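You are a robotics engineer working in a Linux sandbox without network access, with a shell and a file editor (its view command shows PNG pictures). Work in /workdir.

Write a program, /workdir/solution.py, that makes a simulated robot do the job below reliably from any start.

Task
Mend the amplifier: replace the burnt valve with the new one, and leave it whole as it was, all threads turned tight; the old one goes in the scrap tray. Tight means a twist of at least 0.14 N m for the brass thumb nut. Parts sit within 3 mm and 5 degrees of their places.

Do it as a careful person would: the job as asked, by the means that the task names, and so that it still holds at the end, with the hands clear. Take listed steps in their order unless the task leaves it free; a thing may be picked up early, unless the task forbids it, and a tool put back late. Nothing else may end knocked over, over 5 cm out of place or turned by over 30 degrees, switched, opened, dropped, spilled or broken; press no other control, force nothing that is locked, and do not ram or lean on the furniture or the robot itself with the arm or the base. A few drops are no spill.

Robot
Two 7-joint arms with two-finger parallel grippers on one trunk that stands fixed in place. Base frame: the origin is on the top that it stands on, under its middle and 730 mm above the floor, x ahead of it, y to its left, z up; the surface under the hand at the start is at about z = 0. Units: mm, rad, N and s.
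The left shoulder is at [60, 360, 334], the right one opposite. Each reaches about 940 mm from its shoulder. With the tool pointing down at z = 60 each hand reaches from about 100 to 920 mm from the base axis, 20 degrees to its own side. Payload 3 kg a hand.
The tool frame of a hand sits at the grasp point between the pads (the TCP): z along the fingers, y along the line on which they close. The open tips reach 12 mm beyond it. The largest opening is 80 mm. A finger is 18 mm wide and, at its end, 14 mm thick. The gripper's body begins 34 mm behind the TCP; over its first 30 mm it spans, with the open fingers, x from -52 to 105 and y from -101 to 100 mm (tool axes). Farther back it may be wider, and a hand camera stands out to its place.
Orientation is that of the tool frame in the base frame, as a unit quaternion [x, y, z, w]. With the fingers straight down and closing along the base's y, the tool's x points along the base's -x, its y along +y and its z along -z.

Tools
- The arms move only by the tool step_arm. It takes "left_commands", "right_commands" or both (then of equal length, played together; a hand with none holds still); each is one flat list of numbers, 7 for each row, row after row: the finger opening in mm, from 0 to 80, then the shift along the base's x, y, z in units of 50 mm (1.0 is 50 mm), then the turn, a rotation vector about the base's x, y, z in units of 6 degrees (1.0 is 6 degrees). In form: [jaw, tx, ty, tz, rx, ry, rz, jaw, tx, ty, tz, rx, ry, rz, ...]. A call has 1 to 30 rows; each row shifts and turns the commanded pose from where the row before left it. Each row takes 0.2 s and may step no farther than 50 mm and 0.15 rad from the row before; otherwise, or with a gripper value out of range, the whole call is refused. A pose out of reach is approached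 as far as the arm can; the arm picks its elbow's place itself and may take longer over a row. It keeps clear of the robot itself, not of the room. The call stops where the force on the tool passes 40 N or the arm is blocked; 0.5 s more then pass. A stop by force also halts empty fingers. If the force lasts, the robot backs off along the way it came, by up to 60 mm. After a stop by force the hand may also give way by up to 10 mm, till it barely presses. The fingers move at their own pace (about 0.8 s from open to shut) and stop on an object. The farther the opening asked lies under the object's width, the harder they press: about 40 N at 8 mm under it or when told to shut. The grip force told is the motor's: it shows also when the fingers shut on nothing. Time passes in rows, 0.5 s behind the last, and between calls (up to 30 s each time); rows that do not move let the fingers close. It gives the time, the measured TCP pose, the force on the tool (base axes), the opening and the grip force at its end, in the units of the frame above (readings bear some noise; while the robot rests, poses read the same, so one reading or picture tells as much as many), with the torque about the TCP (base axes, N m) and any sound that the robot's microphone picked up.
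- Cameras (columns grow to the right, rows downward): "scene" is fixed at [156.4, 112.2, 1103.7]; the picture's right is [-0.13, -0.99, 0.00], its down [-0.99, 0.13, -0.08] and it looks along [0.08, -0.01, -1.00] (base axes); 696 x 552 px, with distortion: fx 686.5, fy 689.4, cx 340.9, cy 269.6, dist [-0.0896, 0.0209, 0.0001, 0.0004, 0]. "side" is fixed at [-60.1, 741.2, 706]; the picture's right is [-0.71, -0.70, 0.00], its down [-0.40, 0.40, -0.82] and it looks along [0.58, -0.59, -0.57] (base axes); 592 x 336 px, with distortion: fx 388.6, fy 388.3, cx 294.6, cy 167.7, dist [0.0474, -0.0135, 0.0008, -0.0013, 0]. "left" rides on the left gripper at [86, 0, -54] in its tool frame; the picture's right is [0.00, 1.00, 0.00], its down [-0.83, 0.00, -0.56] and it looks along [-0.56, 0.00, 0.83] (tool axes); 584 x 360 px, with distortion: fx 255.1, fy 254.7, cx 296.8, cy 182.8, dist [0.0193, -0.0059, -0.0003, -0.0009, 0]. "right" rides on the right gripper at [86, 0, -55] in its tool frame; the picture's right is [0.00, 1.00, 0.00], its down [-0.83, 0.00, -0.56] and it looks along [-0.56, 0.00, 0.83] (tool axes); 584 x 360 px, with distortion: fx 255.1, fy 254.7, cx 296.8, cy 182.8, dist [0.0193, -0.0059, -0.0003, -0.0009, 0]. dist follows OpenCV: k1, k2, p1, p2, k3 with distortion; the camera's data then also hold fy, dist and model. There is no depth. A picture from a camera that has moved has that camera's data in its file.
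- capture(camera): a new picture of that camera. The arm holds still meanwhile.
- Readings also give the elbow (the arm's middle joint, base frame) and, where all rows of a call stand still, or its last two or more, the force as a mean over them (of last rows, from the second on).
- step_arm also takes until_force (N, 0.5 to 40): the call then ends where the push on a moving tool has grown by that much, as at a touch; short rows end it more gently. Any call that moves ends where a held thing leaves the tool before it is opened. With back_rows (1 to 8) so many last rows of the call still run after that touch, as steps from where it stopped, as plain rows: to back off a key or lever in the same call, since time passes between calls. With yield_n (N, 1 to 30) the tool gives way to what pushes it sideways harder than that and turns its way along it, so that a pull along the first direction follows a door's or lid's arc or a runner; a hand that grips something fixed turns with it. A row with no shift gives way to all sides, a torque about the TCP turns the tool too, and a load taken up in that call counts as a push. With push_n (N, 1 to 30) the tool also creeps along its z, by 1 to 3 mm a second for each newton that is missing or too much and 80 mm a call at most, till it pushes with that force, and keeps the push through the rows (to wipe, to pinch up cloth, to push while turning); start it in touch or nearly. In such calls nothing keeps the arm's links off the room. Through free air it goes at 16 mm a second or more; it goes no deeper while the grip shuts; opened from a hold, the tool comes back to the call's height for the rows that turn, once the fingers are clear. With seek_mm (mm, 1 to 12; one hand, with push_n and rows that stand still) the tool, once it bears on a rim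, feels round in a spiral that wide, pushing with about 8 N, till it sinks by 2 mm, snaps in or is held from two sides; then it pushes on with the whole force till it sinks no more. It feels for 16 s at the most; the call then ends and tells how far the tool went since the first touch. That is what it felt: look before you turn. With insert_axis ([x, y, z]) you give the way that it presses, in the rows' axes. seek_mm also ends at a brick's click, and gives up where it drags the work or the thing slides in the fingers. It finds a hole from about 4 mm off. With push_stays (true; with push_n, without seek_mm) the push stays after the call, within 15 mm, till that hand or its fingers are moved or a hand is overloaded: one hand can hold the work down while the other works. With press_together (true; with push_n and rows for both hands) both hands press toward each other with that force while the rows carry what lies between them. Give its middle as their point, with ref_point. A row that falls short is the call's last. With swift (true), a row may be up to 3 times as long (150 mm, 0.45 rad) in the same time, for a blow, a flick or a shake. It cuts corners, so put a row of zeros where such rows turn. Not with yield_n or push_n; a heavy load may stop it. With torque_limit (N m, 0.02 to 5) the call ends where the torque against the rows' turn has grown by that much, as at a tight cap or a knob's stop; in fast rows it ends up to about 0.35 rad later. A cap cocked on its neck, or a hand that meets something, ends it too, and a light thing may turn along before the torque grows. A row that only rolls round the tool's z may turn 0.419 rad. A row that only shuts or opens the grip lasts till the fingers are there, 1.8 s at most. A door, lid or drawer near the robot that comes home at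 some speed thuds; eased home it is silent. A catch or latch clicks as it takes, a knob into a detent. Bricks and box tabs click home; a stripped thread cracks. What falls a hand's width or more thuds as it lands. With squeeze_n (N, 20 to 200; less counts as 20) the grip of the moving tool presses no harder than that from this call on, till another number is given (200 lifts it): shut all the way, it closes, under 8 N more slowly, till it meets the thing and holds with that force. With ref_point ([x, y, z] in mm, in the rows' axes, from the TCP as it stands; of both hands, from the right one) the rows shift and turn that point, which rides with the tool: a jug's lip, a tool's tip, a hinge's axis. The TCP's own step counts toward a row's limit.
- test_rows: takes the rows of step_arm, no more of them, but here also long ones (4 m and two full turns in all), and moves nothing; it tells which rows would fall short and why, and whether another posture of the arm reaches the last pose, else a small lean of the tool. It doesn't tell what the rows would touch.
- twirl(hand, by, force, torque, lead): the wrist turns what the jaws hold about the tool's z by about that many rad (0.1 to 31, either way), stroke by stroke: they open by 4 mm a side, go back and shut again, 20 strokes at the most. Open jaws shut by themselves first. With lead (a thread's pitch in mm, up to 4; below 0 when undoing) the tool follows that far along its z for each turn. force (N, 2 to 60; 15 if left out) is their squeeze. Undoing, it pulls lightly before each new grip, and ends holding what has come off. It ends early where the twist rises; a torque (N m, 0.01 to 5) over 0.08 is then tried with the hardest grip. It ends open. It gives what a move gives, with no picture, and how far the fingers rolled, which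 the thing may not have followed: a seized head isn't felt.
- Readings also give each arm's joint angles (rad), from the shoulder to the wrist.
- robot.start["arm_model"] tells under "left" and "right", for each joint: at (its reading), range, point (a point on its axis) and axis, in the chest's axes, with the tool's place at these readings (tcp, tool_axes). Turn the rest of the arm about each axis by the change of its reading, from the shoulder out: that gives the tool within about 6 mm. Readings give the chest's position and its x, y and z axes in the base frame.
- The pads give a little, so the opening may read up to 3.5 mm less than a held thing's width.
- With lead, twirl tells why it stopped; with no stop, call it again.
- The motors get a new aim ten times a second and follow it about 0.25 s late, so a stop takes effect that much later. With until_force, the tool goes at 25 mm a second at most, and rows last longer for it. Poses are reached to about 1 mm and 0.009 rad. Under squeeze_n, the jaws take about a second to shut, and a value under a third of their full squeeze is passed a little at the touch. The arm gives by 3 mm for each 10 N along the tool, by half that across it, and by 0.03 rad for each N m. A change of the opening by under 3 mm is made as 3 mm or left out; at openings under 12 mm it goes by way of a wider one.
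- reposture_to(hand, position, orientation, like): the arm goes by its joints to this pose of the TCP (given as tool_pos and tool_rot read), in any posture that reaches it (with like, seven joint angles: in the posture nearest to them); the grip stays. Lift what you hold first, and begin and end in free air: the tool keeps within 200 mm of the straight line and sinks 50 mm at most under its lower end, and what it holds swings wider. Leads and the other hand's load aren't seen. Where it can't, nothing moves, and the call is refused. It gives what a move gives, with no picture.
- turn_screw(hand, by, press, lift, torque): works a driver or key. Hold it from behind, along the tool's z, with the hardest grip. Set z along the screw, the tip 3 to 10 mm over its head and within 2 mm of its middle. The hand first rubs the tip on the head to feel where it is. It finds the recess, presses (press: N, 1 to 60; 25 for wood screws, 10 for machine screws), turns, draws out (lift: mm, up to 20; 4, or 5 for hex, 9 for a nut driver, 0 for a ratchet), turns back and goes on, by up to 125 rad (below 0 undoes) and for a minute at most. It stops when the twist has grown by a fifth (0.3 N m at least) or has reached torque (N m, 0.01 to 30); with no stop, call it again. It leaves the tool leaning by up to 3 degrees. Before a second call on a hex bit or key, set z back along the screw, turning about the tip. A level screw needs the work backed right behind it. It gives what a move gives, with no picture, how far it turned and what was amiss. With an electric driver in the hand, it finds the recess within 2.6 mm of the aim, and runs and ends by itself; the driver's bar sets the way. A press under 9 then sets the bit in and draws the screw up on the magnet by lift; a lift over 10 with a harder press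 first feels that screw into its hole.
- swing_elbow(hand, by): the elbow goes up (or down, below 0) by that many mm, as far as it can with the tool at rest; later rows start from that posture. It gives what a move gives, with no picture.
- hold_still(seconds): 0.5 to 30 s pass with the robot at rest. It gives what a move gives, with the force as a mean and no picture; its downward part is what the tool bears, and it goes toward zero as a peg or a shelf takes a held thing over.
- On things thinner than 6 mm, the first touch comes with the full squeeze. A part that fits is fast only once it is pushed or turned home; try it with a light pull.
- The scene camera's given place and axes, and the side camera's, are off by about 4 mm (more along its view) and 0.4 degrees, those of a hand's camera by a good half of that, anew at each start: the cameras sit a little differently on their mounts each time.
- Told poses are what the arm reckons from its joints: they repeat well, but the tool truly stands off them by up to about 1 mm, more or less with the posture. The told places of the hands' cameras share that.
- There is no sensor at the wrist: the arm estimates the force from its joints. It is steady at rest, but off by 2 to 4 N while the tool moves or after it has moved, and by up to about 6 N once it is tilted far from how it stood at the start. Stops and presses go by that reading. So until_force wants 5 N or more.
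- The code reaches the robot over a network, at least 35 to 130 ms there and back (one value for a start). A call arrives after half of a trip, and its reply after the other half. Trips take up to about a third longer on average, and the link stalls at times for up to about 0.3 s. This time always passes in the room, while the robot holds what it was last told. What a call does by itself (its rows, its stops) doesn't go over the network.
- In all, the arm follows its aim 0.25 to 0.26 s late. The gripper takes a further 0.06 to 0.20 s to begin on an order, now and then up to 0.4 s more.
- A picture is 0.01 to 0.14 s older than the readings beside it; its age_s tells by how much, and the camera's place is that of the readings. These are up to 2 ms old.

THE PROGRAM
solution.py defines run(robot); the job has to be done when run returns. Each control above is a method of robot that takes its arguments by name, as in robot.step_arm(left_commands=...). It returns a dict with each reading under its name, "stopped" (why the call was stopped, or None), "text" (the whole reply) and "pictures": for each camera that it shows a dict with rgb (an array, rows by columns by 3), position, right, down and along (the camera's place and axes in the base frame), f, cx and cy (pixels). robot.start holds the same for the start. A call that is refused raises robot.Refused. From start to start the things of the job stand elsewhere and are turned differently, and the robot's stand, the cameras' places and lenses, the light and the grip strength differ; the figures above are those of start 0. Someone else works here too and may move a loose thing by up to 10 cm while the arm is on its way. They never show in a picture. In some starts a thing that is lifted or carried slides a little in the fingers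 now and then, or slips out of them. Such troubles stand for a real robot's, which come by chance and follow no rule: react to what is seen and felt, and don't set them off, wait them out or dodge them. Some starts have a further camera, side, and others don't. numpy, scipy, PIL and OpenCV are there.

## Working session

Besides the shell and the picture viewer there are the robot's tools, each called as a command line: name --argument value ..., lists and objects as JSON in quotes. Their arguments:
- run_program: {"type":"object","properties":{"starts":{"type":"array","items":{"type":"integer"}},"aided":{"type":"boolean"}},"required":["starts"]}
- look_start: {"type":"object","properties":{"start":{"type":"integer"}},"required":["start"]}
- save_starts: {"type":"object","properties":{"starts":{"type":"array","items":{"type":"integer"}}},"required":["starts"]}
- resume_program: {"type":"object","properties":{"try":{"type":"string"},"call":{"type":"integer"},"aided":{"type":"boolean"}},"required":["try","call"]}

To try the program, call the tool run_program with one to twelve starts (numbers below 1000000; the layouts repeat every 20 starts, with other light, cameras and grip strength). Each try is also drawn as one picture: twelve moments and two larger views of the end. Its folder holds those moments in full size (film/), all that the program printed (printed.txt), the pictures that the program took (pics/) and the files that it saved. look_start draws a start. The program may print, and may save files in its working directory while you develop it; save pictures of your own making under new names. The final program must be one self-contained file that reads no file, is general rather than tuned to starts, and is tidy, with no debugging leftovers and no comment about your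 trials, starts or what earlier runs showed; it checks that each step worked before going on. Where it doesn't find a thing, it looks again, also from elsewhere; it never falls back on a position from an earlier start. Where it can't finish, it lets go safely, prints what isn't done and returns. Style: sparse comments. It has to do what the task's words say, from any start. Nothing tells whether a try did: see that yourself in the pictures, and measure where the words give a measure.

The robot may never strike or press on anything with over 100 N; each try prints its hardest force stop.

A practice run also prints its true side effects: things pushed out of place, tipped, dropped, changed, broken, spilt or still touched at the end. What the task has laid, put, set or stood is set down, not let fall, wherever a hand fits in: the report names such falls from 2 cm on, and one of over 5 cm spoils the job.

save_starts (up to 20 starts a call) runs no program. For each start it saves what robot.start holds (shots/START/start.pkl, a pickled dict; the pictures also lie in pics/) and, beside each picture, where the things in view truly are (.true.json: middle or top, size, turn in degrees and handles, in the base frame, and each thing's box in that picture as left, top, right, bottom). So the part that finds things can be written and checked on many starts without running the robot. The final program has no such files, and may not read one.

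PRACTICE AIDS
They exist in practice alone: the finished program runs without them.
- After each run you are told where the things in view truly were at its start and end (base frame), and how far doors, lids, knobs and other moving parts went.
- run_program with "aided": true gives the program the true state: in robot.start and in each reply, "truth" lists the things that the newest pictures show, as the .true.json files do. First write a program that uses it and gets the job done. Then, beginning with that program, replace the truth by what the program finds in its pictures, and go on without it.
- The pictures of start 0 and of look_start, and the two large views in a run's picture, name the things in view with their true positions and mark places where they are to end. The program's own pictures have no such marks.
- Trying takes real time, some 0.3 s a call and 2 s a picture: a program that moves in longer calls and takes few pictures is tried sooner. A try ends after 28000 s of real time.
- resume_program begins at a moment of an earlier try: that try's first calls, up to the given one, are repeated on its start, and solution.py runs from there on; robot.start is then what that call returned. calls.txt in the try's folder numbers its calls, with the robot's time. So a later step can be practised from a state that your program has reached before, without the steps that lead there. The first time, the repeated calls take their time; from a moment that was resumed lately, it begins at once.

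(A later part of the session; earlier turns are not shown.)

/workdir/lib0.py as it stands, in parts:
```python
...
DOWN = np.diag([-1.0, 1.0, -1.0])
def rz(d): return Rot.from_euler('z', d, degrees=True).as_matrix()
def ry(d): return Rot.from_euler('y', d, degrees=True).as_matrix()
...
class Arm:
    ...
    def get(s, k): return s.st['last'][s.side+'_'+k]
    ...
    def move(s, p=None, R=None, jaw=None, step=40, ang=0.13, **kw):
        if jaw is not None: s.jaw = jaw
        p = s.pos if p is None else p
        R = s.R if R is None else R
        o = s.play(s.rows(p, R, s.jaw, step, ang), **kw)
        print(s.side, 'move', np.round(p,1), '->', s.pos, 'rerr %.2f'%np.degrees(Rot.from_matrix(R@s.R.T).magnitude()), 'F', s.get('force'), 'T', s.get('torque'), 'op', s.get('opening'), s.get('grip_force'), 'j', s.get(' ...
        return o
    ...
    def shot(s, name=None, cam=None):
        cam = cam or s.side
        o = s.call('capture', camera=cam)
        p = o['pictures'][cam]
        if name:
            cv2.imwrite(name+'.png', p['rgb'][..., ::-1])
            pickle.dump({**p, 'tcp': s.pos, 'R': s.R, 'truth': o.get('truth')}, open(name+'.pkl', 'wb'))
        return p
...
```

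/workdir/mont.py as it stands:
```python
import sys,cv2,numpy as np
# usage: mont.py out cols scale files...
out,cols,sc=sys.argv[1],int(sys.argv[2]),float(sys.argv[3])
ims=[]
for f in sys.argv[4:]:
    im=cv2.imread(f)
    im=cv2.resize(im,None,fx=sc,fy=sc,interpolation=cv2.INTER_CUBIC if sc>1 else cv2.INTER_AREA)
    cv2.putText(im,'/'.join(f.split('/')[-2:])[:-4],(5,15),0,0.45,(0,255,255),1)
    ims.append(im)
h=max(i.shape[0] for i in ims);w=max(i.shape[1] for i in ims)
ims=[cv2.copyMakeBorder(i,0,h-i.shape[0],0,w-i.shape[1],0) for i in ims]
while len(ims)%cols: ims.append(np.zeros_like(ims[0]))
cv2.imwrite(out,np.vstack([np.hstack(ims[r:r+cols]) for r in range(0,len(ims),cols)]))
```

View /workdir/v/m.png

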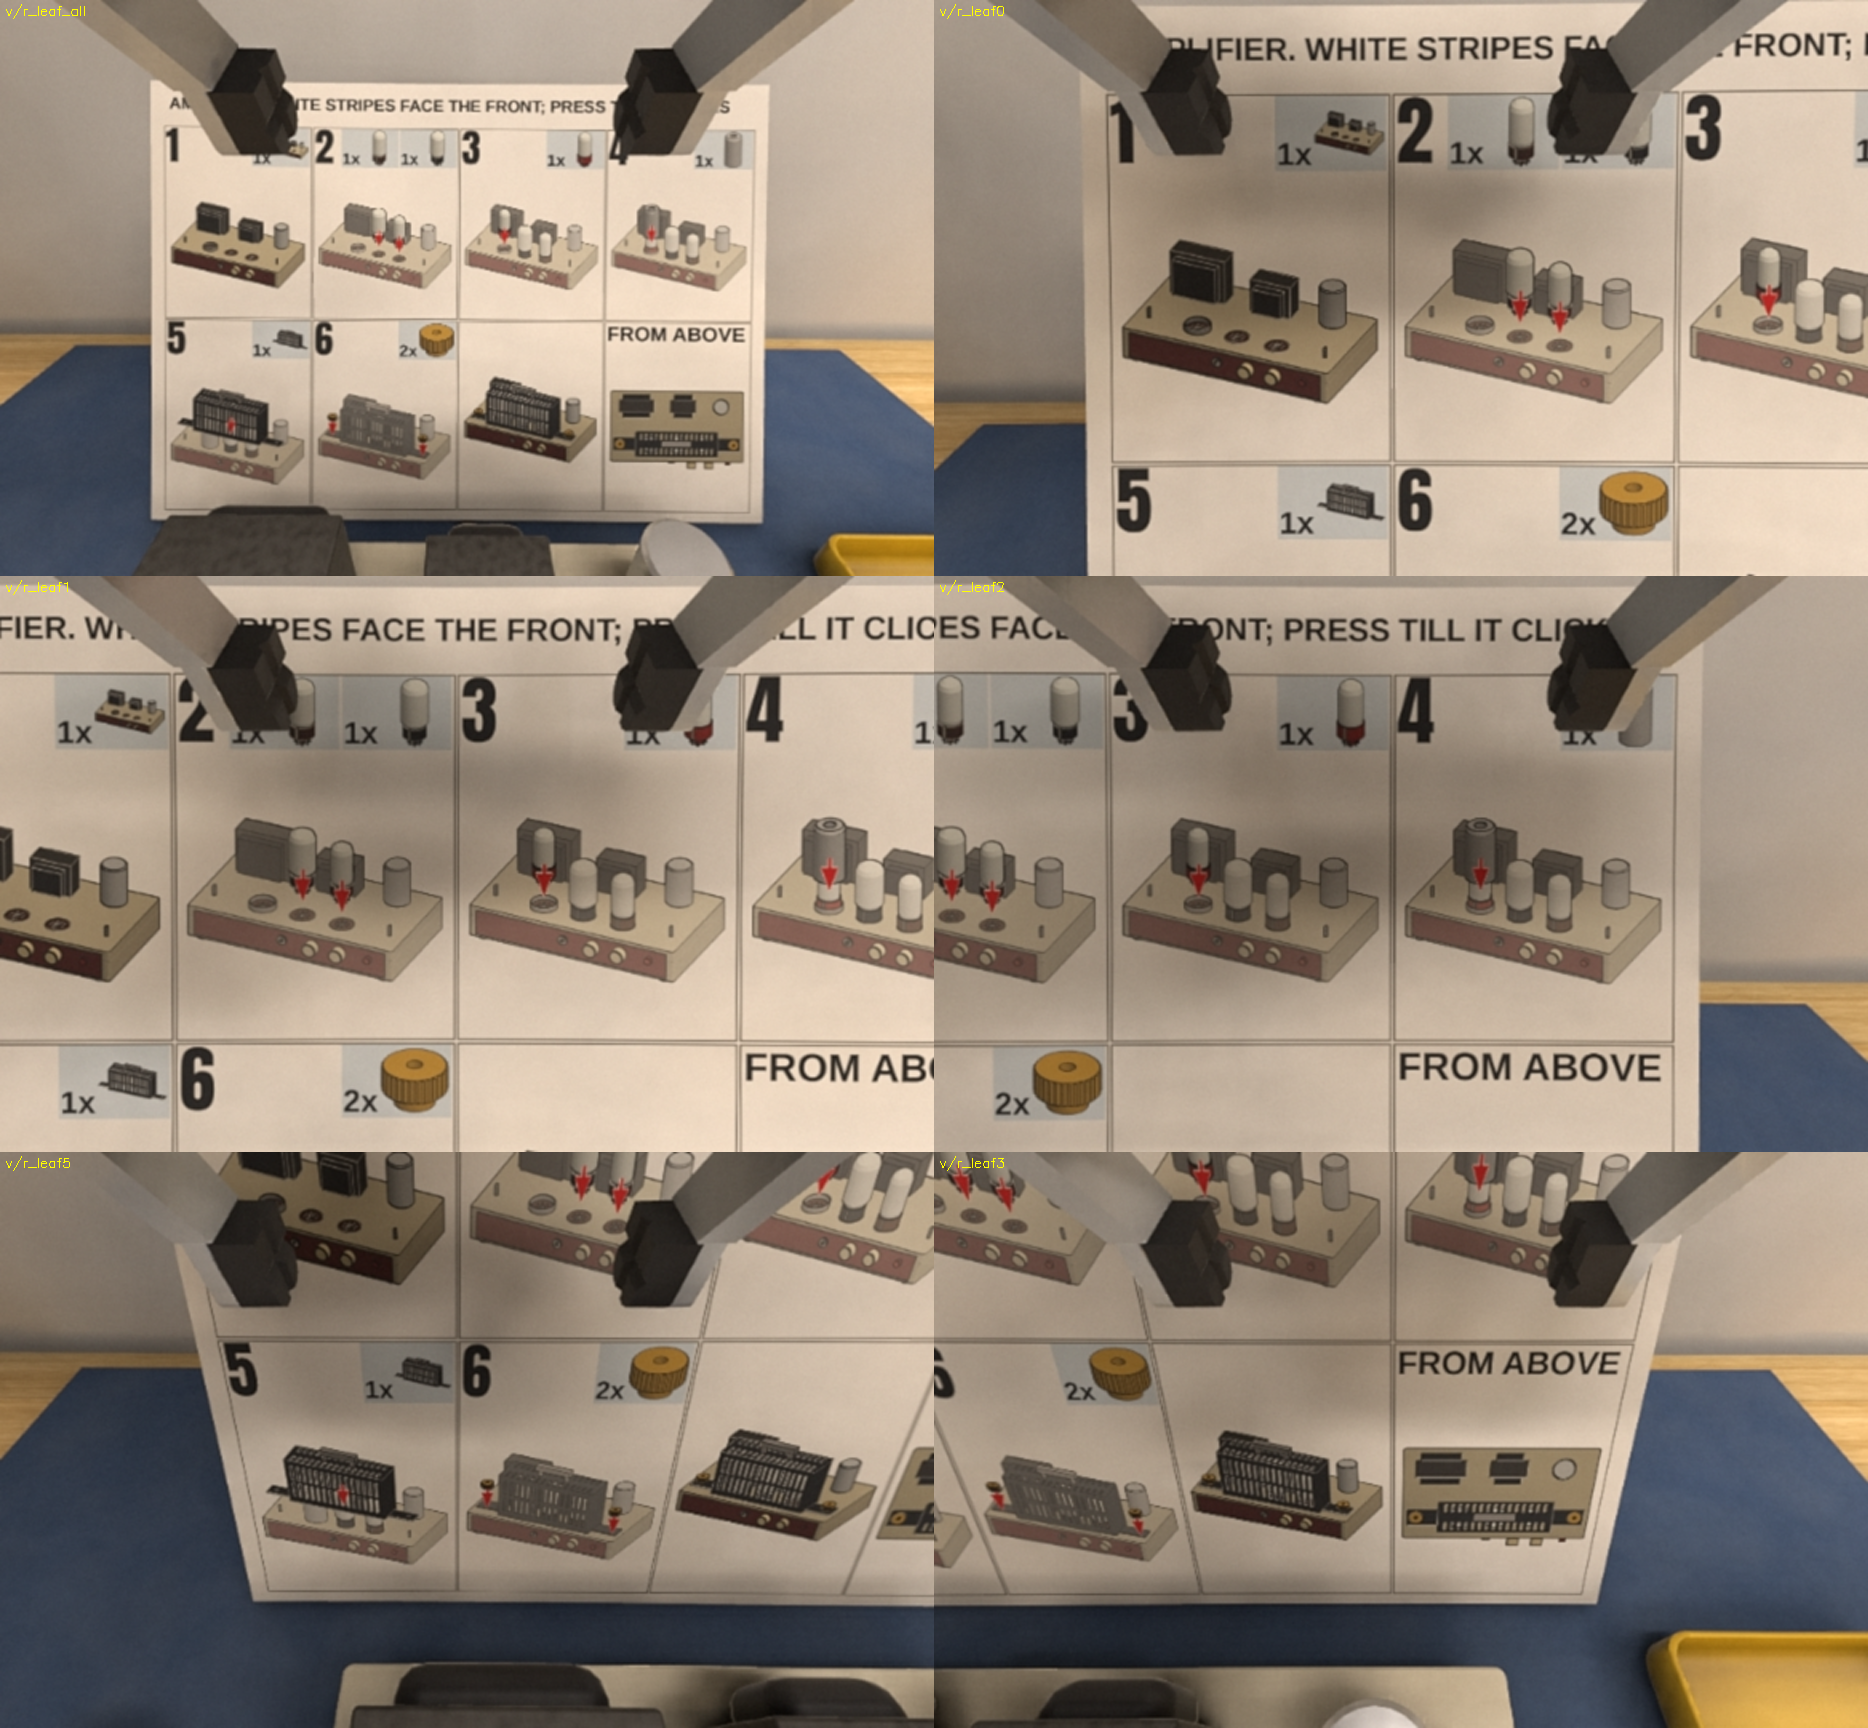

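```bash
cd /workdir; r=runs/002_start0; python3 mont.py v/m.png 2 1.6 $r/a0.png $r/cage0.png $r/cage1.png $r/v0.png;  python3 mont.py v/m2.png 2 1.6 $r/v[1-5].png
```

```text
(no output)
```

View /workdir/v/m.png

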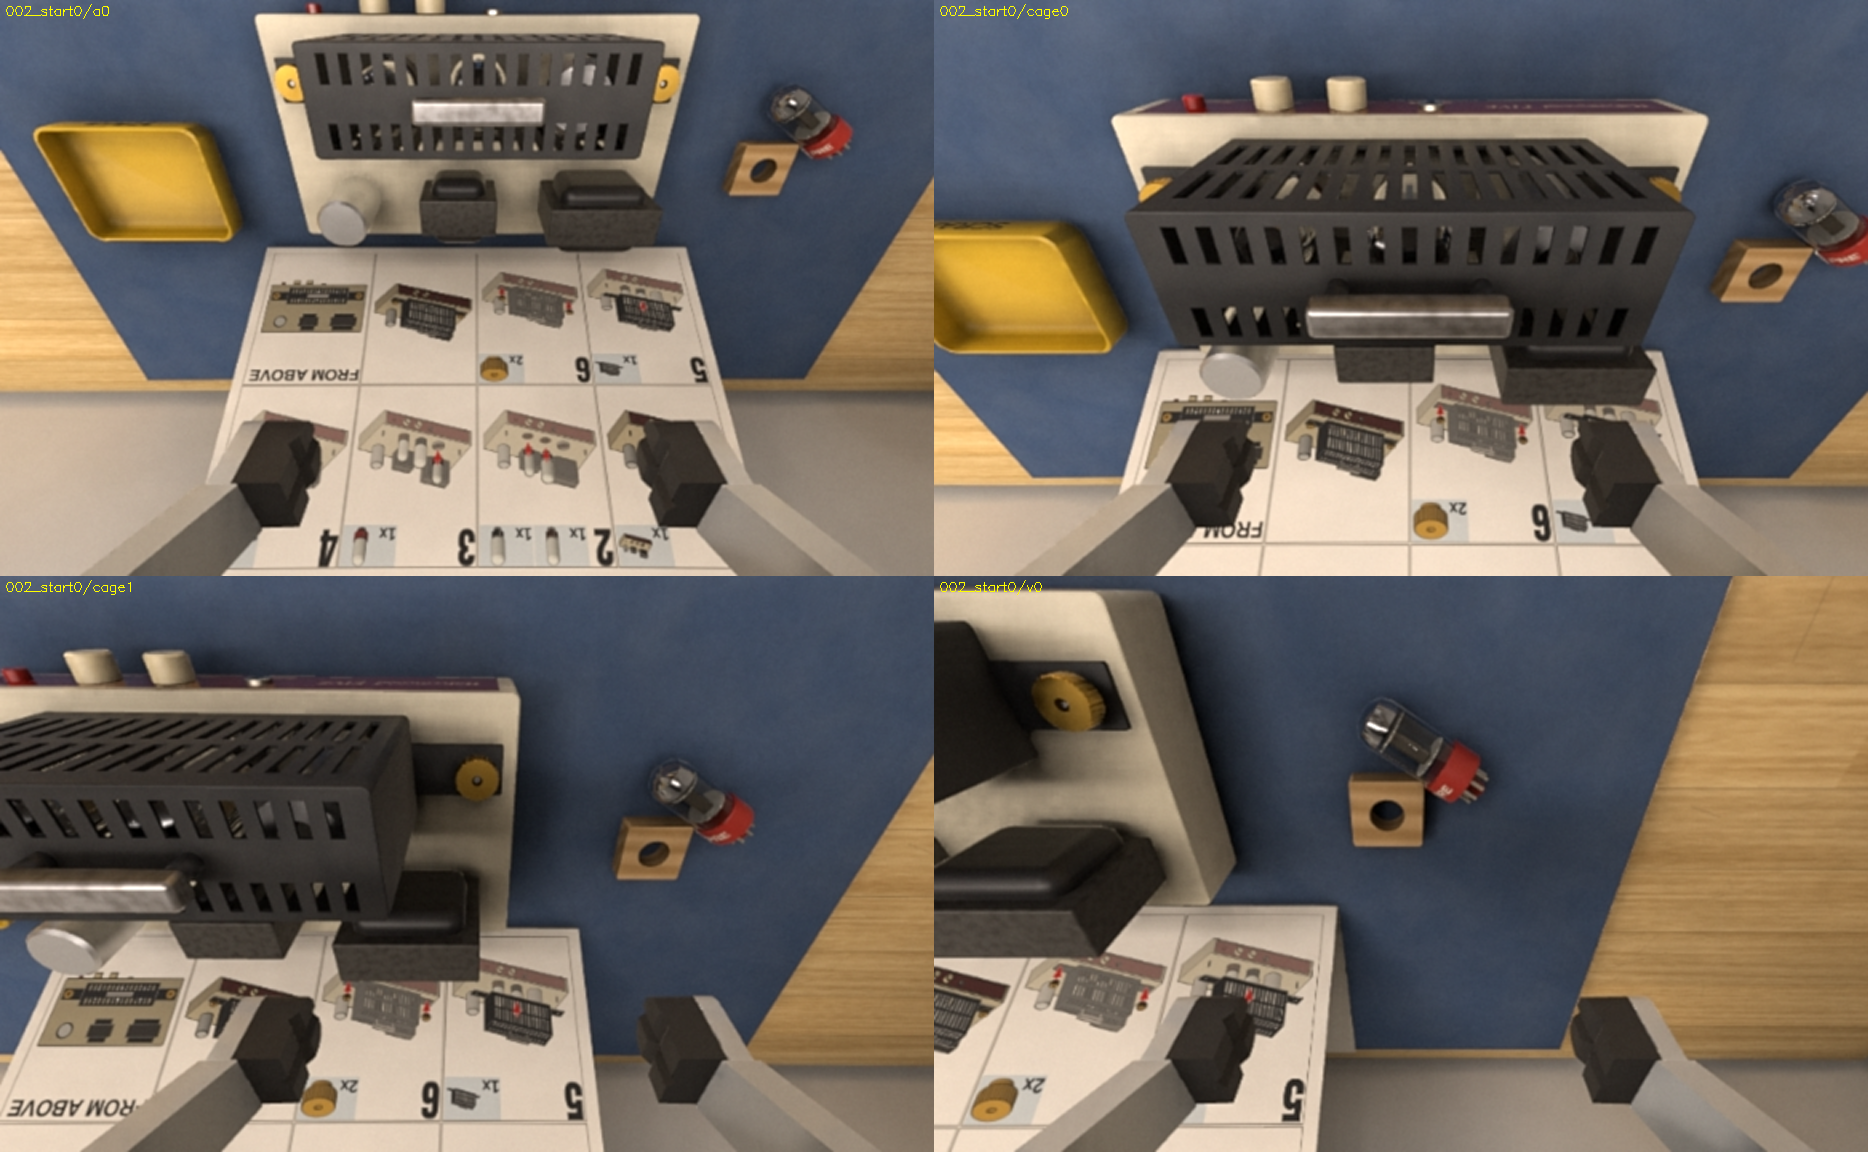

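View /workdir/v/m2.png

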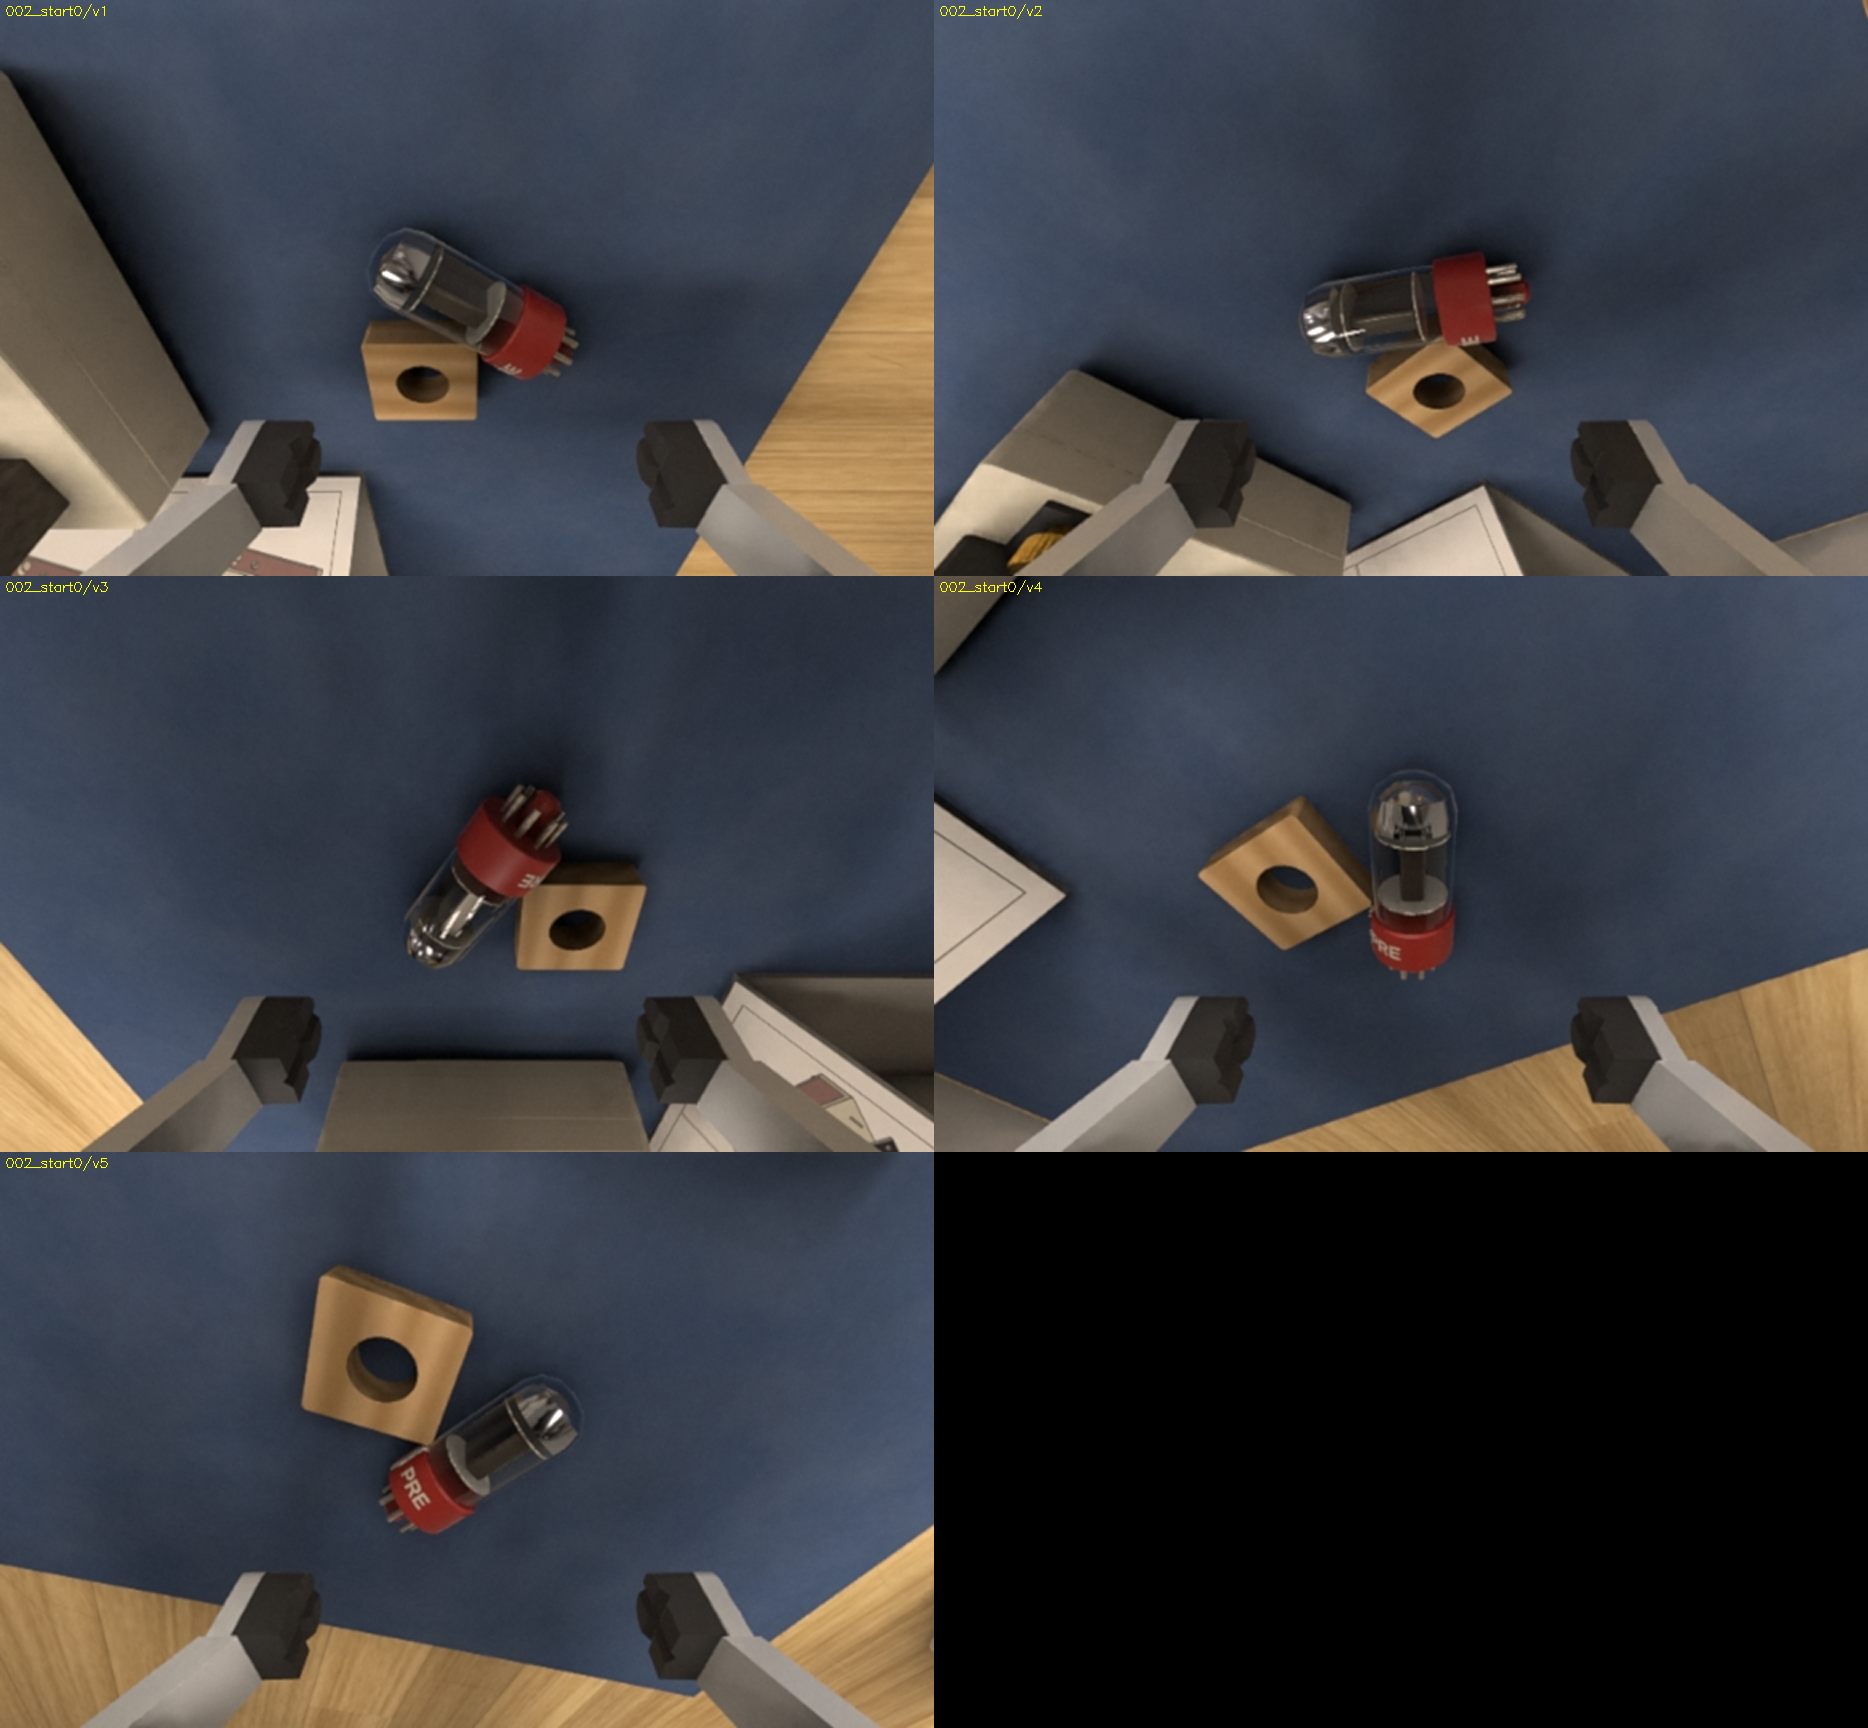

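```bash
cd /workdir; cat > geo.py <<'EOF'
import numpy as np, cv2, pickle, json
def load(f):
    if f.endswith('.pkl'): return pickle.load(open(f,'rb'))
    p=json.load(open(f[:-4]+'.json')); p['rgb']=cv2.imread(f)[...,::-1].copy(); return p
def KR(p):
    K=np.array([[p['f'],0,p['cx']],[0,p.get('fy',p['f']),p['cy']],[0,0,1.]])
    return K,np.array([p['right'],p['down'],p['along']],float),np.array(p['position'],float),np.array(p.get('dist',np.zeros(5)),float)
def ray(p,uv):
    K,R,c,d=KR(p)
    n=cv2.undistortPoints(np.array(uv,float).reshape(-1,1,2),K,d).reshape(-1,2)
    v=np.c_[n,np.ones(len(n))]@R
    return c,v/np.linalg.norm(v,axis=1,keepdims=True)
def onz(p,uv,z):
    c,v=ray(p,uv); return c+v*((z-c[2])/v[:,2])[:,None]
def proj(p,X):
    K,R,c,d=KR(p)
    Y=(np.array(X,float).reshape(-1,3)-c)@R.T
    return cv2.projectPoints(Y,np.zeros(3),np.zeros(3),K,d)[0].reshape(-1,2)
def tri(obs):
    A=np.zeros((3,3));b=np.zeros(3)
    for p,uv in obs:
        c,v=ray(p,uv);M=np.eye(3)-np.outer(v[0],v[0]);A+=M;b+=M@c
    X=np.linalg.solve(A,b)
    return X.round(1),[np.round(proj(p,X)[0]-uv,1) for p,uv in obs]
def ortho(p,c,half,z,res=4):
    g=np.arange(-half*res,half*res+1)/res
    X=np.stack(np.broadcast_arrays(c[0]+g[:,None],c[1]+g[None,:],z),-1)
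    uv=proj(p,X).reshape(len(g),len(g),2).astype(np.float32)
    return cv2.remap(p['rgb'],uv[...,0],uv[...,1],cv2.INTER_CUBIC)
EOF
python3 -c "
from geo import *
r='runs/002_start0/'
P={k:load(r+k+'.pkl') for k in 'a0 cage0 cage1 v0 v1 v2 v3 v4 v5'.split()}
def u(x,y,ox=0,oy=0): return [(x-ox+.5)/1.6-.5,(y-oy+.5)/1.6-.5]
print('cage top front left',tri([(P['a0'],u(664,42)),(P['cage0'],u(1694,212,934)),(P['cage1'],u(372,787,0,576))]))
print('cage top front right',tri([(P['a0'],u(292,42)),(P['cage0'],u(1125,212,934))]))
print('cage top back left',tri([(P['a0'],u(641,159)),(P['cage0'],u(1640,345,934)),(P['cage1'],u(385,921,0,576))]))
print('handle left',tri([(P['a0'],u(545,112)),(P['cage0'],u(1513,318,934)),(P['cage1'],u(182,893,0,576))]))
print('handle right',tri([(P['a0'],u(413,112)),(P['cage0'],u(1307,318,934))]))
print('nut',tri([(P['a0'],u(664,83)),(P['v0'],u(1063,704,934,576)),(P['cage1'],u(477,780,0,576))]))
print('hole',tri([(P['v1'],u(423,384)),(P['v2'],u(1439,391,934)),(P['v3'],u(577,929,0,576)),(P['v4'],u(1287,889,934,576)),(P['v5'],u(382,1369,0,1152))]))
print('chassis fl',tri([(P['a0'],u(699,15)),(P['cage0'],u(1707,116,934)),(P['cage1'],u(520,693,0,576))]))
print('trafo top back left',tri([(P['a0'],u(656,245)),(P['cage0'],u(1645,404,934)),(P['cage1'],u(478,980,0,576))]))
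print('trafo top front left',tri([(P['a0'],u(661,210)),(P['cage0'],u(1656,369,934)),(P['cage1'],u(479,945,0,576))]))
print('cap',tri([(P['a0'],u(344,224)),(P['cage0'],u(1232,371,934)),(P['cage1'],u(65,950,0,576))]))
print('leaf bl',tri([(P['a0'],u(688,247)),(P['v0'],u(1337,905,934,576)),(P['cage1'],u(578,928,0,576))]))
print('foot end front',tri([(P['v0'],u(1108,662,934,576)),(P['cage1'],u(503,745,0,576))]))
print('foot end back',tri([(P['v0'],u(1131,729,934,576)),(P['cage1'],u(501,795,0,576))]))
print(onz(P['v5'],[u(347,1367,0,1152),u(417,1372,0,1152),u(322,1276,0,1152),u(473,1332,0,1152),u(434,1446,0,1152),u(301,1407,0,1152)],25))
im=cv2.imread('shots/4/pics/000_side.png')[0:170,30:270]; im2=cv2.imread('shots/13/pics/000_scene.png')[0:170,0:240]
cv2.imwrite('v/m.png',cv2.resize(np.hstack([im,im2]),None,fx=3.5,fy=3.5,interpolation=cv2.INTER_CUBIC))
"
```

```text
cage top front left (array([326.4, 215.8, 151.7]), [array([0.4, 0.6]), array([-0.2, -0.4]), array([-0.6, -0.5])])
cage top front right (array([326.1,  36.7, 153.1]), [array([-0.1, -0.1]), array([0.2, 0.1])])
cage top back left (array([380.2, 214.9, 155.1]), [array([-1. , -0.5]), array([0.9, 0.7]), array([0.8, 0.1])])
handle left (array([353.3, 158.1, 172.5]), [array([0.4, 0. ]), array([-0.5,  0.3]), array([-0.1, -0.4])])
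handle right (array([353.2,  94.1, 172.6]), [array([-0.5, -0.2]), array([0.8, 0.2])])
nut (array([353.2, 250.2,  78.5]), [array([-0.3,  0.4]), array([-0.6, -0.7]), array([ 0.4, -0. ])])
hole (array([428.2, 375.6,  26.9]), [array([-0.8, -0.2]), array([-1. , -0.5]), array([-1.5, -0.9]), array([-1.2,  0.6]), array([-2.5,  1.3])])
chassis fl (array([316. , 270.7,  59.2]), [array([-0. ,  0.3]), array([ 0.3, -0.5]), array([-0.1,  0.1])])
trafo top back left (array([448.2, 251.6, 125.6]), [array([-0.3, -0.8]), array([-0.5,  0.5]), array([0.8, 0.5])])
trafo top front left (array([424.3, 251. , 122.7]), [array([0.6, 0.2]), array([-0.4, -0.1]), array([-0.3, -0.2])])
cap (array([437.4,  29.2, 113.6]), [array([-1.3, -1.1]), array([0.9, 1.5]), array([ 1.1, -0.4])])
leaf bl (array([506.7, 336.4,  19. ]), [array([-0.6, -0.2]), array([-0.2,  0.2]), array([0.8, 0.1])])
foot end front (array([340.6, 263.4,  61.6]), [array([0. , 0.2]), array([ 0.1, -0.1])])
foot end back (array([367.7, 263.4,  63.1]), [array([-0. ,  0.3]), array([ 0.1, -0.3])])
[[437.65941974 378.61393575  25.        ]
 [416.81488716 372.73694195  25.        ]
 [448.74651162 354.30476815  25.        ]
 [404.67325844 354.65418685  25.        ]
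 [403.57561385 397.96634203  25.        ]
 [449.29653489 397.98465603  25.        ]]
```

View /workdir/v/m.png

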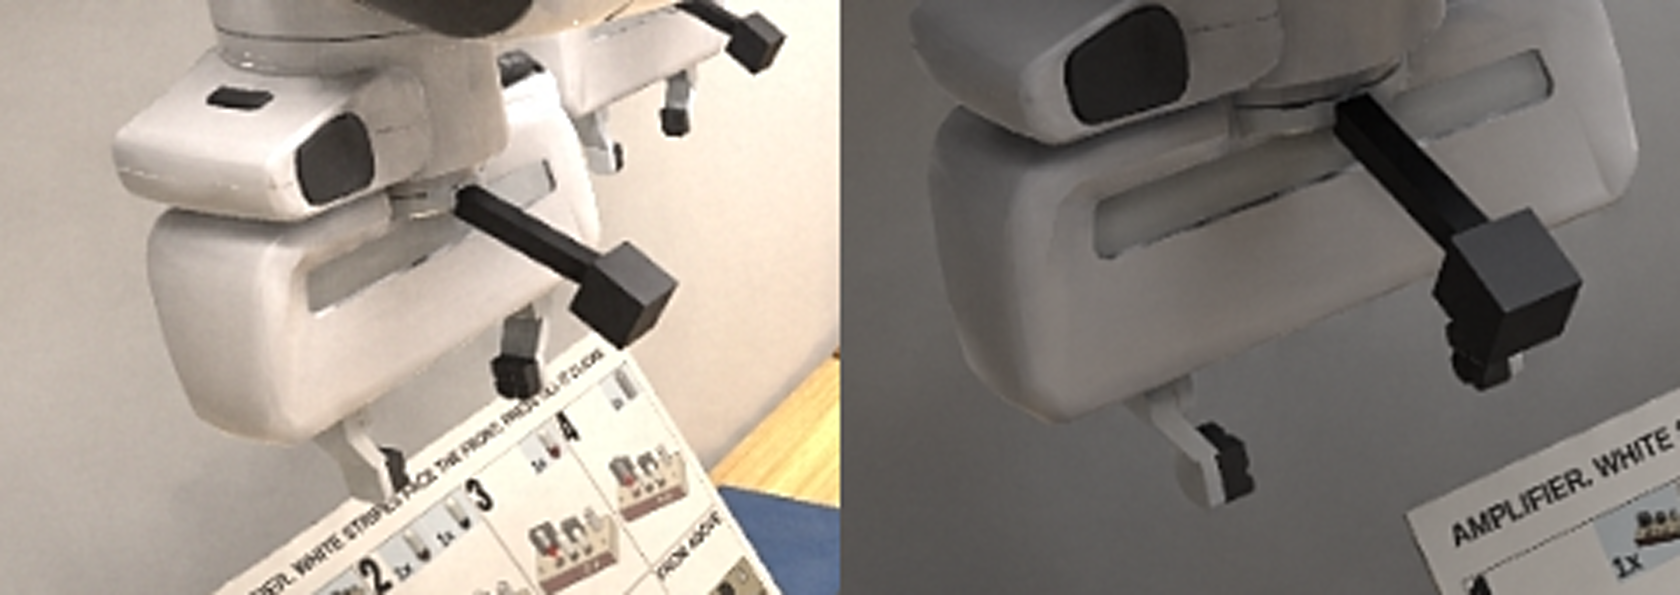

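```bash
cd /workdir; cat >> lib0.py <<'EOF'
def lean(psi, t): return rz(psi-180)@ry(-t)@DOWN
def truth(robot, name):
    return [t for t in robot.start['truth'] if t['name']==name and 'centre' in t]
def psi_of(a):
    y=a.R[:,1]; return (np.degrees(np.arctan2(y[1],y[0]))+90)%360
EOF
cat > body.py <<'EOF'
def run(robot):
    st = {'last': dict(robot.start)}
    L, Rr = Arm(robot,'left',st), Arm(robot,'right',st)
    c = np.array(truth(robot,'valve cage')[0]['centre'])
    for arm, other, s in ((Rr,L,1),(L,Rr,-1)):
        other.move([400,s*580,400], DOWN)
        nut = np.array([c[0],c[1]+s*124,80.])
        mid = 180-s*65
        arm.move([400,c[1],330], DOWN)
        arm.move(nut+[0,0,220], lean(mid,30))
        for t in (30,40):
            arm.move(nut+[0,s*20,110], lean(mid,t), jaw=32)
            arm.move(nut+[0,0,30], lean(mid,t), step=20)
            o=arm.move(nut, lean(mid,t), until_force=6)
            arm.shot(f'n{s}_{t}'); arm.shot(f's{s}_{t}','scene')
            for d in (-1,1):
                o=arm.move(nut, lean(mid+d*50,t), ang=0.04, until_force=5, torque_limit=0.5)
                print('LIMIT',s,t,d,psi_of(arm), o['stopped'])
                arm.shot(f'l{s}_{t}_{d}','side')
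                arm.move(nut, lean(mid,t), ang=0.08)
            arm.move(nut+[0,s*20,110], lean(mid,t))
        arm.move(nut+[0,0,220], lean(mid,30))
        arm.move([400,c[1],330], DOWN, jaw=80)
EOF
cat lib0.py body.py > solution.py
```

```text
(no output)
```

run_program --starts '[0,3]' --aided true

```text
start 0: the program ran to its end; ended at 79 s after 58 calls; force stops 0; side effects: none; picture: runs/003_start0/film.png
truly, at the start (base frame, mm): valve cage middle [352.0, 125.0, 117.0], turned -90.0 degrees; new valve middle [389.0, 397.0, 25.0], turned -123.0 degrees; output valve middle [352.0, 125.0, 93.0], turned -90.0 degrees; rectifier valve middle [352.0, 69.0, 90.0], turned -90.0 degrees; valve shield middle [352.0, 181.0, 98.0], turned -90.0 degrees; brass thumb nut middle [352.0, 249.0, 70.0], turned -90.0 degrees; brass thumb nut middle [352.0, 1.0, 70.0], turned -90.0 degrees; scrap tray top [439.0, -165.0, 14.0], turned -90.0 degrees; leaflet middle [604.0, 125.0, 143.0], turned -90.0 degrees; scrap tray middle [439.0, -165.0, 24.0], turned -90.0 degrees; amplifier chassis middle [385.0, 125.0, 66.0], turned -90.0 degrees
truly, at the end (base frame, mm): valve cage middle [353.0, 125.0, 117.0], turned -90.0 degrees; new valve middle [389.0, 397.0, 25.0], turned -123.0 degrees; output valve middle [353.0, 125.0, 93.0], turned -90.0 degrees; rectifier valve middle [353.0, 69.0, 90.0], turned -90.0 degrees; valve shield middle [353.0, 181.0, 98.0], turned -90.0 degrees; brass thumb nut middle [353.0, 249.0, 70.0], turned -90.0 degrees; brass thumb nut middle [353.0, 1.0, 70.0], turned -90.0 degrees; scrap tray top [439.0, -165.0, 14.0], turned -90.0 degrees; amplifier chassis middle [386.0, 125.0, 66.0], turned -90.0 degrees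; leaflet middle [604.0, 125.0, 143.0], turned -90.0 degrees; blue job board middle [440.0, 125.0, 13.0], turned -90.0 degrees; scrap tray middle [439.0, -165.0, 24.0], turned -90.0 degrees
3 None
left move [352.   1.  80.] -> [352.    1.1  80.4] rerr 0.33 F [-0.7, -1.0, 1.1] T [0.01, -0.03, 0.16] op 31.9 0.2 j [-0.913, -0.904, 2.004, 2.293, 0.541, 0.86, 1.819] None []
left move [352. -19. 190.] -> [351.8 -19.6 190.4] rerr 0.37 F [0.4, -0.4, -0.7] T [0.15, 0.02, 0.19] op 31.9 0.0 j [-0.745, -0.819, 1.733, 2.238, 0.401, 1.082, 1.826] None []
left move [352. -19. 190.] -> [352.9 -18.5 189.5] rerr 0.40 F [-3.0, -0.5, 1.5] T [-0.27, -0.18, 0.01] op 31.9 0.2 j [-0.785, -0.857, 1.799, 2.171, 0.246, 1.162, 1.923] None []
left move [352.   1. 110.] -> [351.7   1.4 109.6] rerr 0.30 F [-1.1, -2.5, 3.6] T [-0.03, 0.0, 0.14] op 31.9 0.1 j [-0.885, -0.902, 1.97, 2.238, 0.319, 0.995, 1.96] None []
left move [352.   1.  80.] -> [351.9   1.1  80.3] rerr 0.22 F [-2.8, 0.1, 4.0] T [-0.27, -0.13, 0.12] op 31.9 0.0 j [-0.948, -0.918, 2.054, 2.229, 0.321, 0.937, 1.986] None []
left move [352.   1.  80.] -> [350.9  -1.3  80.3] rerr 7.07 F [-1.1, 0.2, 1.9] T [0.05, 0.1, 0.06] op 31.9 0.0 j [-0.813, -0.826, 2.039, 2.546, 0.105, 0.281, 1.627] stopped in row 21 (left hand): the force on the tool changed by as much as was asked; the commanded pose now lies on the row's line, as far along as the tool got []
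LIMIT -1 40 -1 202.0671008601355 stopped in row 21 (left hand): the force on the tool changed by as much as was asked; the commanded pose now lies on the row's line, as far along as the tool got
left move [352.   1.  80.] -> [352.3   1.3  79.9] rerr 0.30 F [-3.2, -0.4, 1.2] T [-0.01, -0.28, -0.02] op 31.9 0.0 j [-0.942, -0.932, 2.049, 2.224, 0.332, 0.946, 1.983] None []
left move [352.   1.  80.] -> [351.9   1.3  79.9] rerr 43.51 F [-2.0, 0.1, 1.0] T [0.06, -0.09, -0.01] op 31.9 0.1 j [-1.002, -0.908, 2.075, 2.18, 0.321, 1.021, 2.07] None []
LIMIT -1 40 1 251.49410210474306 None
left move [352.   1.  80.] -> [352.2   0.9  81. ] rerr 0.20 F [-2.0, -1.5, 1.7] T [0.06, -0.01, 0.23] op 31.9 0.1 j [-0.951, -0.913, 2.054, 2.227, 0.318, 0.941, 1.99] None []
left move [352. -19. 190.] -> [351.3 -19.8 189.6] rerr 0.38 F [-1.6, -0.3, 0.7] T [0.01, 0.04, 0.08] op 31.9 0.0 j [-0.778, -0.857, 1.796, 2.175, 0.251, 1.155, 1.929] None []
left move [352.   1. 300.] -> [352.6   1.6 299.8] rerr 0.48 F [-2.3, -1.4, -0.3] T [0.1, -0.22, 0.0] op 31.9 0.0 j [-0.571, -0.822, 1.424, 2.204, 0.328, 1.295, 1.733] None []
left move [400. 125. 330.] -> [399.6 124.3 329.8] rerr 0.49 F [-0.1, -3.4, -1.6] T [0.44, 0.01, 0.06] op 79.6 0.1 j [-0.091, -0.513, 0.646, 2.489, 0.335, 1.093, 0.326] None []

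start 3: the program ran to its end; ended at 99 s after 58 calls; force stops 0; side effects: none; picture: runs/003_start3/film.png
truly, at the start (base frame, mm): valve cage middle [352.0, 25.0, 117.0], turned -90.0 degrees; new valve middle [390.0, 294.0, 25.0], turned 89.0 degrees; output valve middle [352.0, 25.0, 93.0], turned -90.0 degrees; rectifier valve middle [353.0, -31.0, 90.0], turned -90.0 degrees; valve shield middle [352.0, 81.0, 98.0], turned -90.0 degrees; brass thumb nut middle [352.0, 149.0, 70.0], turned -90.0 degrees; brass thumb nut middle [353.0, -99.0, 70.0], turned -90.0 degrees; scrap tray top [440.0, -265.0, 14.0], turned -90.0 degrees; leaflet middle [604.0, 25.0, 143.0], turned -90.0 degrees; scrap tray middle [440.0, -265.0, 24.0], turned -90.0 degrees; amplifier chassis middle [385.0, 25.0, 66.0], turned -90.0 degrees; blue job board middle [440.0, 25.0, 13.0], turned -90.0 degrees
truly, at the end (base frame, mm): valve cage middle [352.0, 25.0, 117.0], turned -90.0 degrees; new valve middle [390.0, 294.0, 25.0], turned 89.0 degrees; output valve middle [352.0, 25.0, 93.0], turned -90.0 degrees; rectifier valve middle [353.0, -31.0, 90.0], turned -90.0 degrees; valve shield middle [352.0, 81.0, 98.0], turned -90.0 degrees; brass thumb nut middle [352.0, 149.0, 70.0], turned -90.0 degrees; brass thumb nut middle [353.0, -99.0, 70.0], turned -90.0 degrees; scrap tray top [440.0, -265.0, 14.0], turned -90.0 degrees; amplifier chassis middle [385.0, 25.0, 66.0], turned -90.0 degrees; leaflet middle [604.0, 25.0, 143.0], turned -90.0 degrees; blue job board middle [440.0, 25.0, 13.0], turned -90.0 degrees; scrap tray middle [440.0, -265.0, 24.0], turned -90.0 degrees
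352.4 -99.7  81. ] rerr 0.30 F [-0.3, 0.5, -0.6] T [0.08, -0.17, -0.17] op 32.2 0.1 j [-1.108, -0.909, 2.162, 1.962, 0.394, 1.007, 1.997] None []
left move [ 352. -119.  190.] -> [ 351.2 -118.2  188.4] rerr 0.21 F [-0.1, 0.2, -0.8] T [0.2, -0.07, -0.15] op 32.2 0.0 j [-0.941, -0.932, 1.885, 1.881, 0.445, 1.257, 1.895] None []
left move [ 352. -119.  190.] -> [ 352.2 -119.3  190.5] rerr 0.28 F [-0.7, 1.2, 0.5] T [-0.04, -0.25, -0.31] op 32.2 0.0 j [-1.012, -0.925, 1.979, 1.784, 0.248, 1.349, 2.007] None []
left move [352. -99. 110.] -> [ 352.1 -105.3  134.2] rerr 0.23 F [-1.0, -0.3, 0.8] T [0.1, -0.15, -0.16] op 32.2 0.1 j [-1.066, -0.915, 2.096, 1.859, 0.227, 1.218, 2.072] None []
left move [352. -99.  80.] -> [ 352.  -105.3  134.4] rerr 0.37 F [-0.8, -0.6, 0.8] T [0.12, -0.15, -0.13] op 32.2 0.0 j [-1.066, -0.913, 2.094, 1.861, 0.229, 1.216, 2.072] None []
left move [352. -99.  80.] -> [ 350.8 -100.5   88.2] rerr 7.11 F [-0.5, -0.4, -1.0] T [0.16, -0.2, -0.05] op 32.2 0.0 j [-0.935, -0.848, 2.128, 2.243, 0.007, 0.489, 1.721] stopped in row 21 (left hand): the force on the tool changed by as much as was asked; the commanded pose now lies on the row's line, as far along as the tool got []
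LIMIT -1 40 -1 202.10910321548153 stopped in row 21 (left hand): the force on the tool changed by as much as was asked; the commanded pose now lies on the row's line, as far along as the tool got
left move [352. -99.  80.] -> [351.9 -99.6  82.5] rerr 7.89 F [-2.2, -1.2, 1.0] T [0.14, -0.27, -0.23] op 32.2 0.1 j [-1.115, -0.904, 2.218, 1.943, 0.14, 1.012, 2.075] None []
left move [352. -99.  80.] -> [351.8 -99.7  82.5] rerr 58.04 F [-2.2, -1.4, 1.0] T [0.18, -0.25, -0.2] op 32.2 0.1 j [-1.115, -0.904, 2.218, 1.943, 0.14, 1.012, 2.075] None []
LIMIT -1 40 1 236.9655919291333 None
left move [352. -99.  80.] -> [351.8 -99.7  82.5] rerr 8.04 F [-2.1, -1.4, 1.0] T [0.18, -0.24, -0.22] op 32.2 0.2 j [-1.115, -0.904, 2.218, 1.943, 0.14, 1.012, 2.075] None []
left move [ 352. -119.  190.] -> [ 351.7 -119.   189.9] rerr 0.41 F [-0.5, 0.5, -0.4] T [0.11, -0.2, -0.35] op 32.2 0.2 j [-1.016, -0.916, 1.986, 1.787, 0.241, 1.346, 2.011] None []
left move [352. -99. 300.] -> [352.  -98.1 300. ] rerr 0.38 F [0.1, 0.1, 0.4] T [0.15, -0.14, -0.29] op 32.2 0.1 j [-0.812, -0.871, 1.646, 1.864, 0.377, 1.426, 1.82] None []
left move [400.  25. 330.] -> [400.2  24.  329.3] rerr 0.11 F [-1.4, -3.4, 1.4] T [0.42, -0.29, -0.22] op 79.4 0.1 j [-0.281, -0.38, 0.988, 2.293, 0.356, 1.091, 0.503] None []
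```

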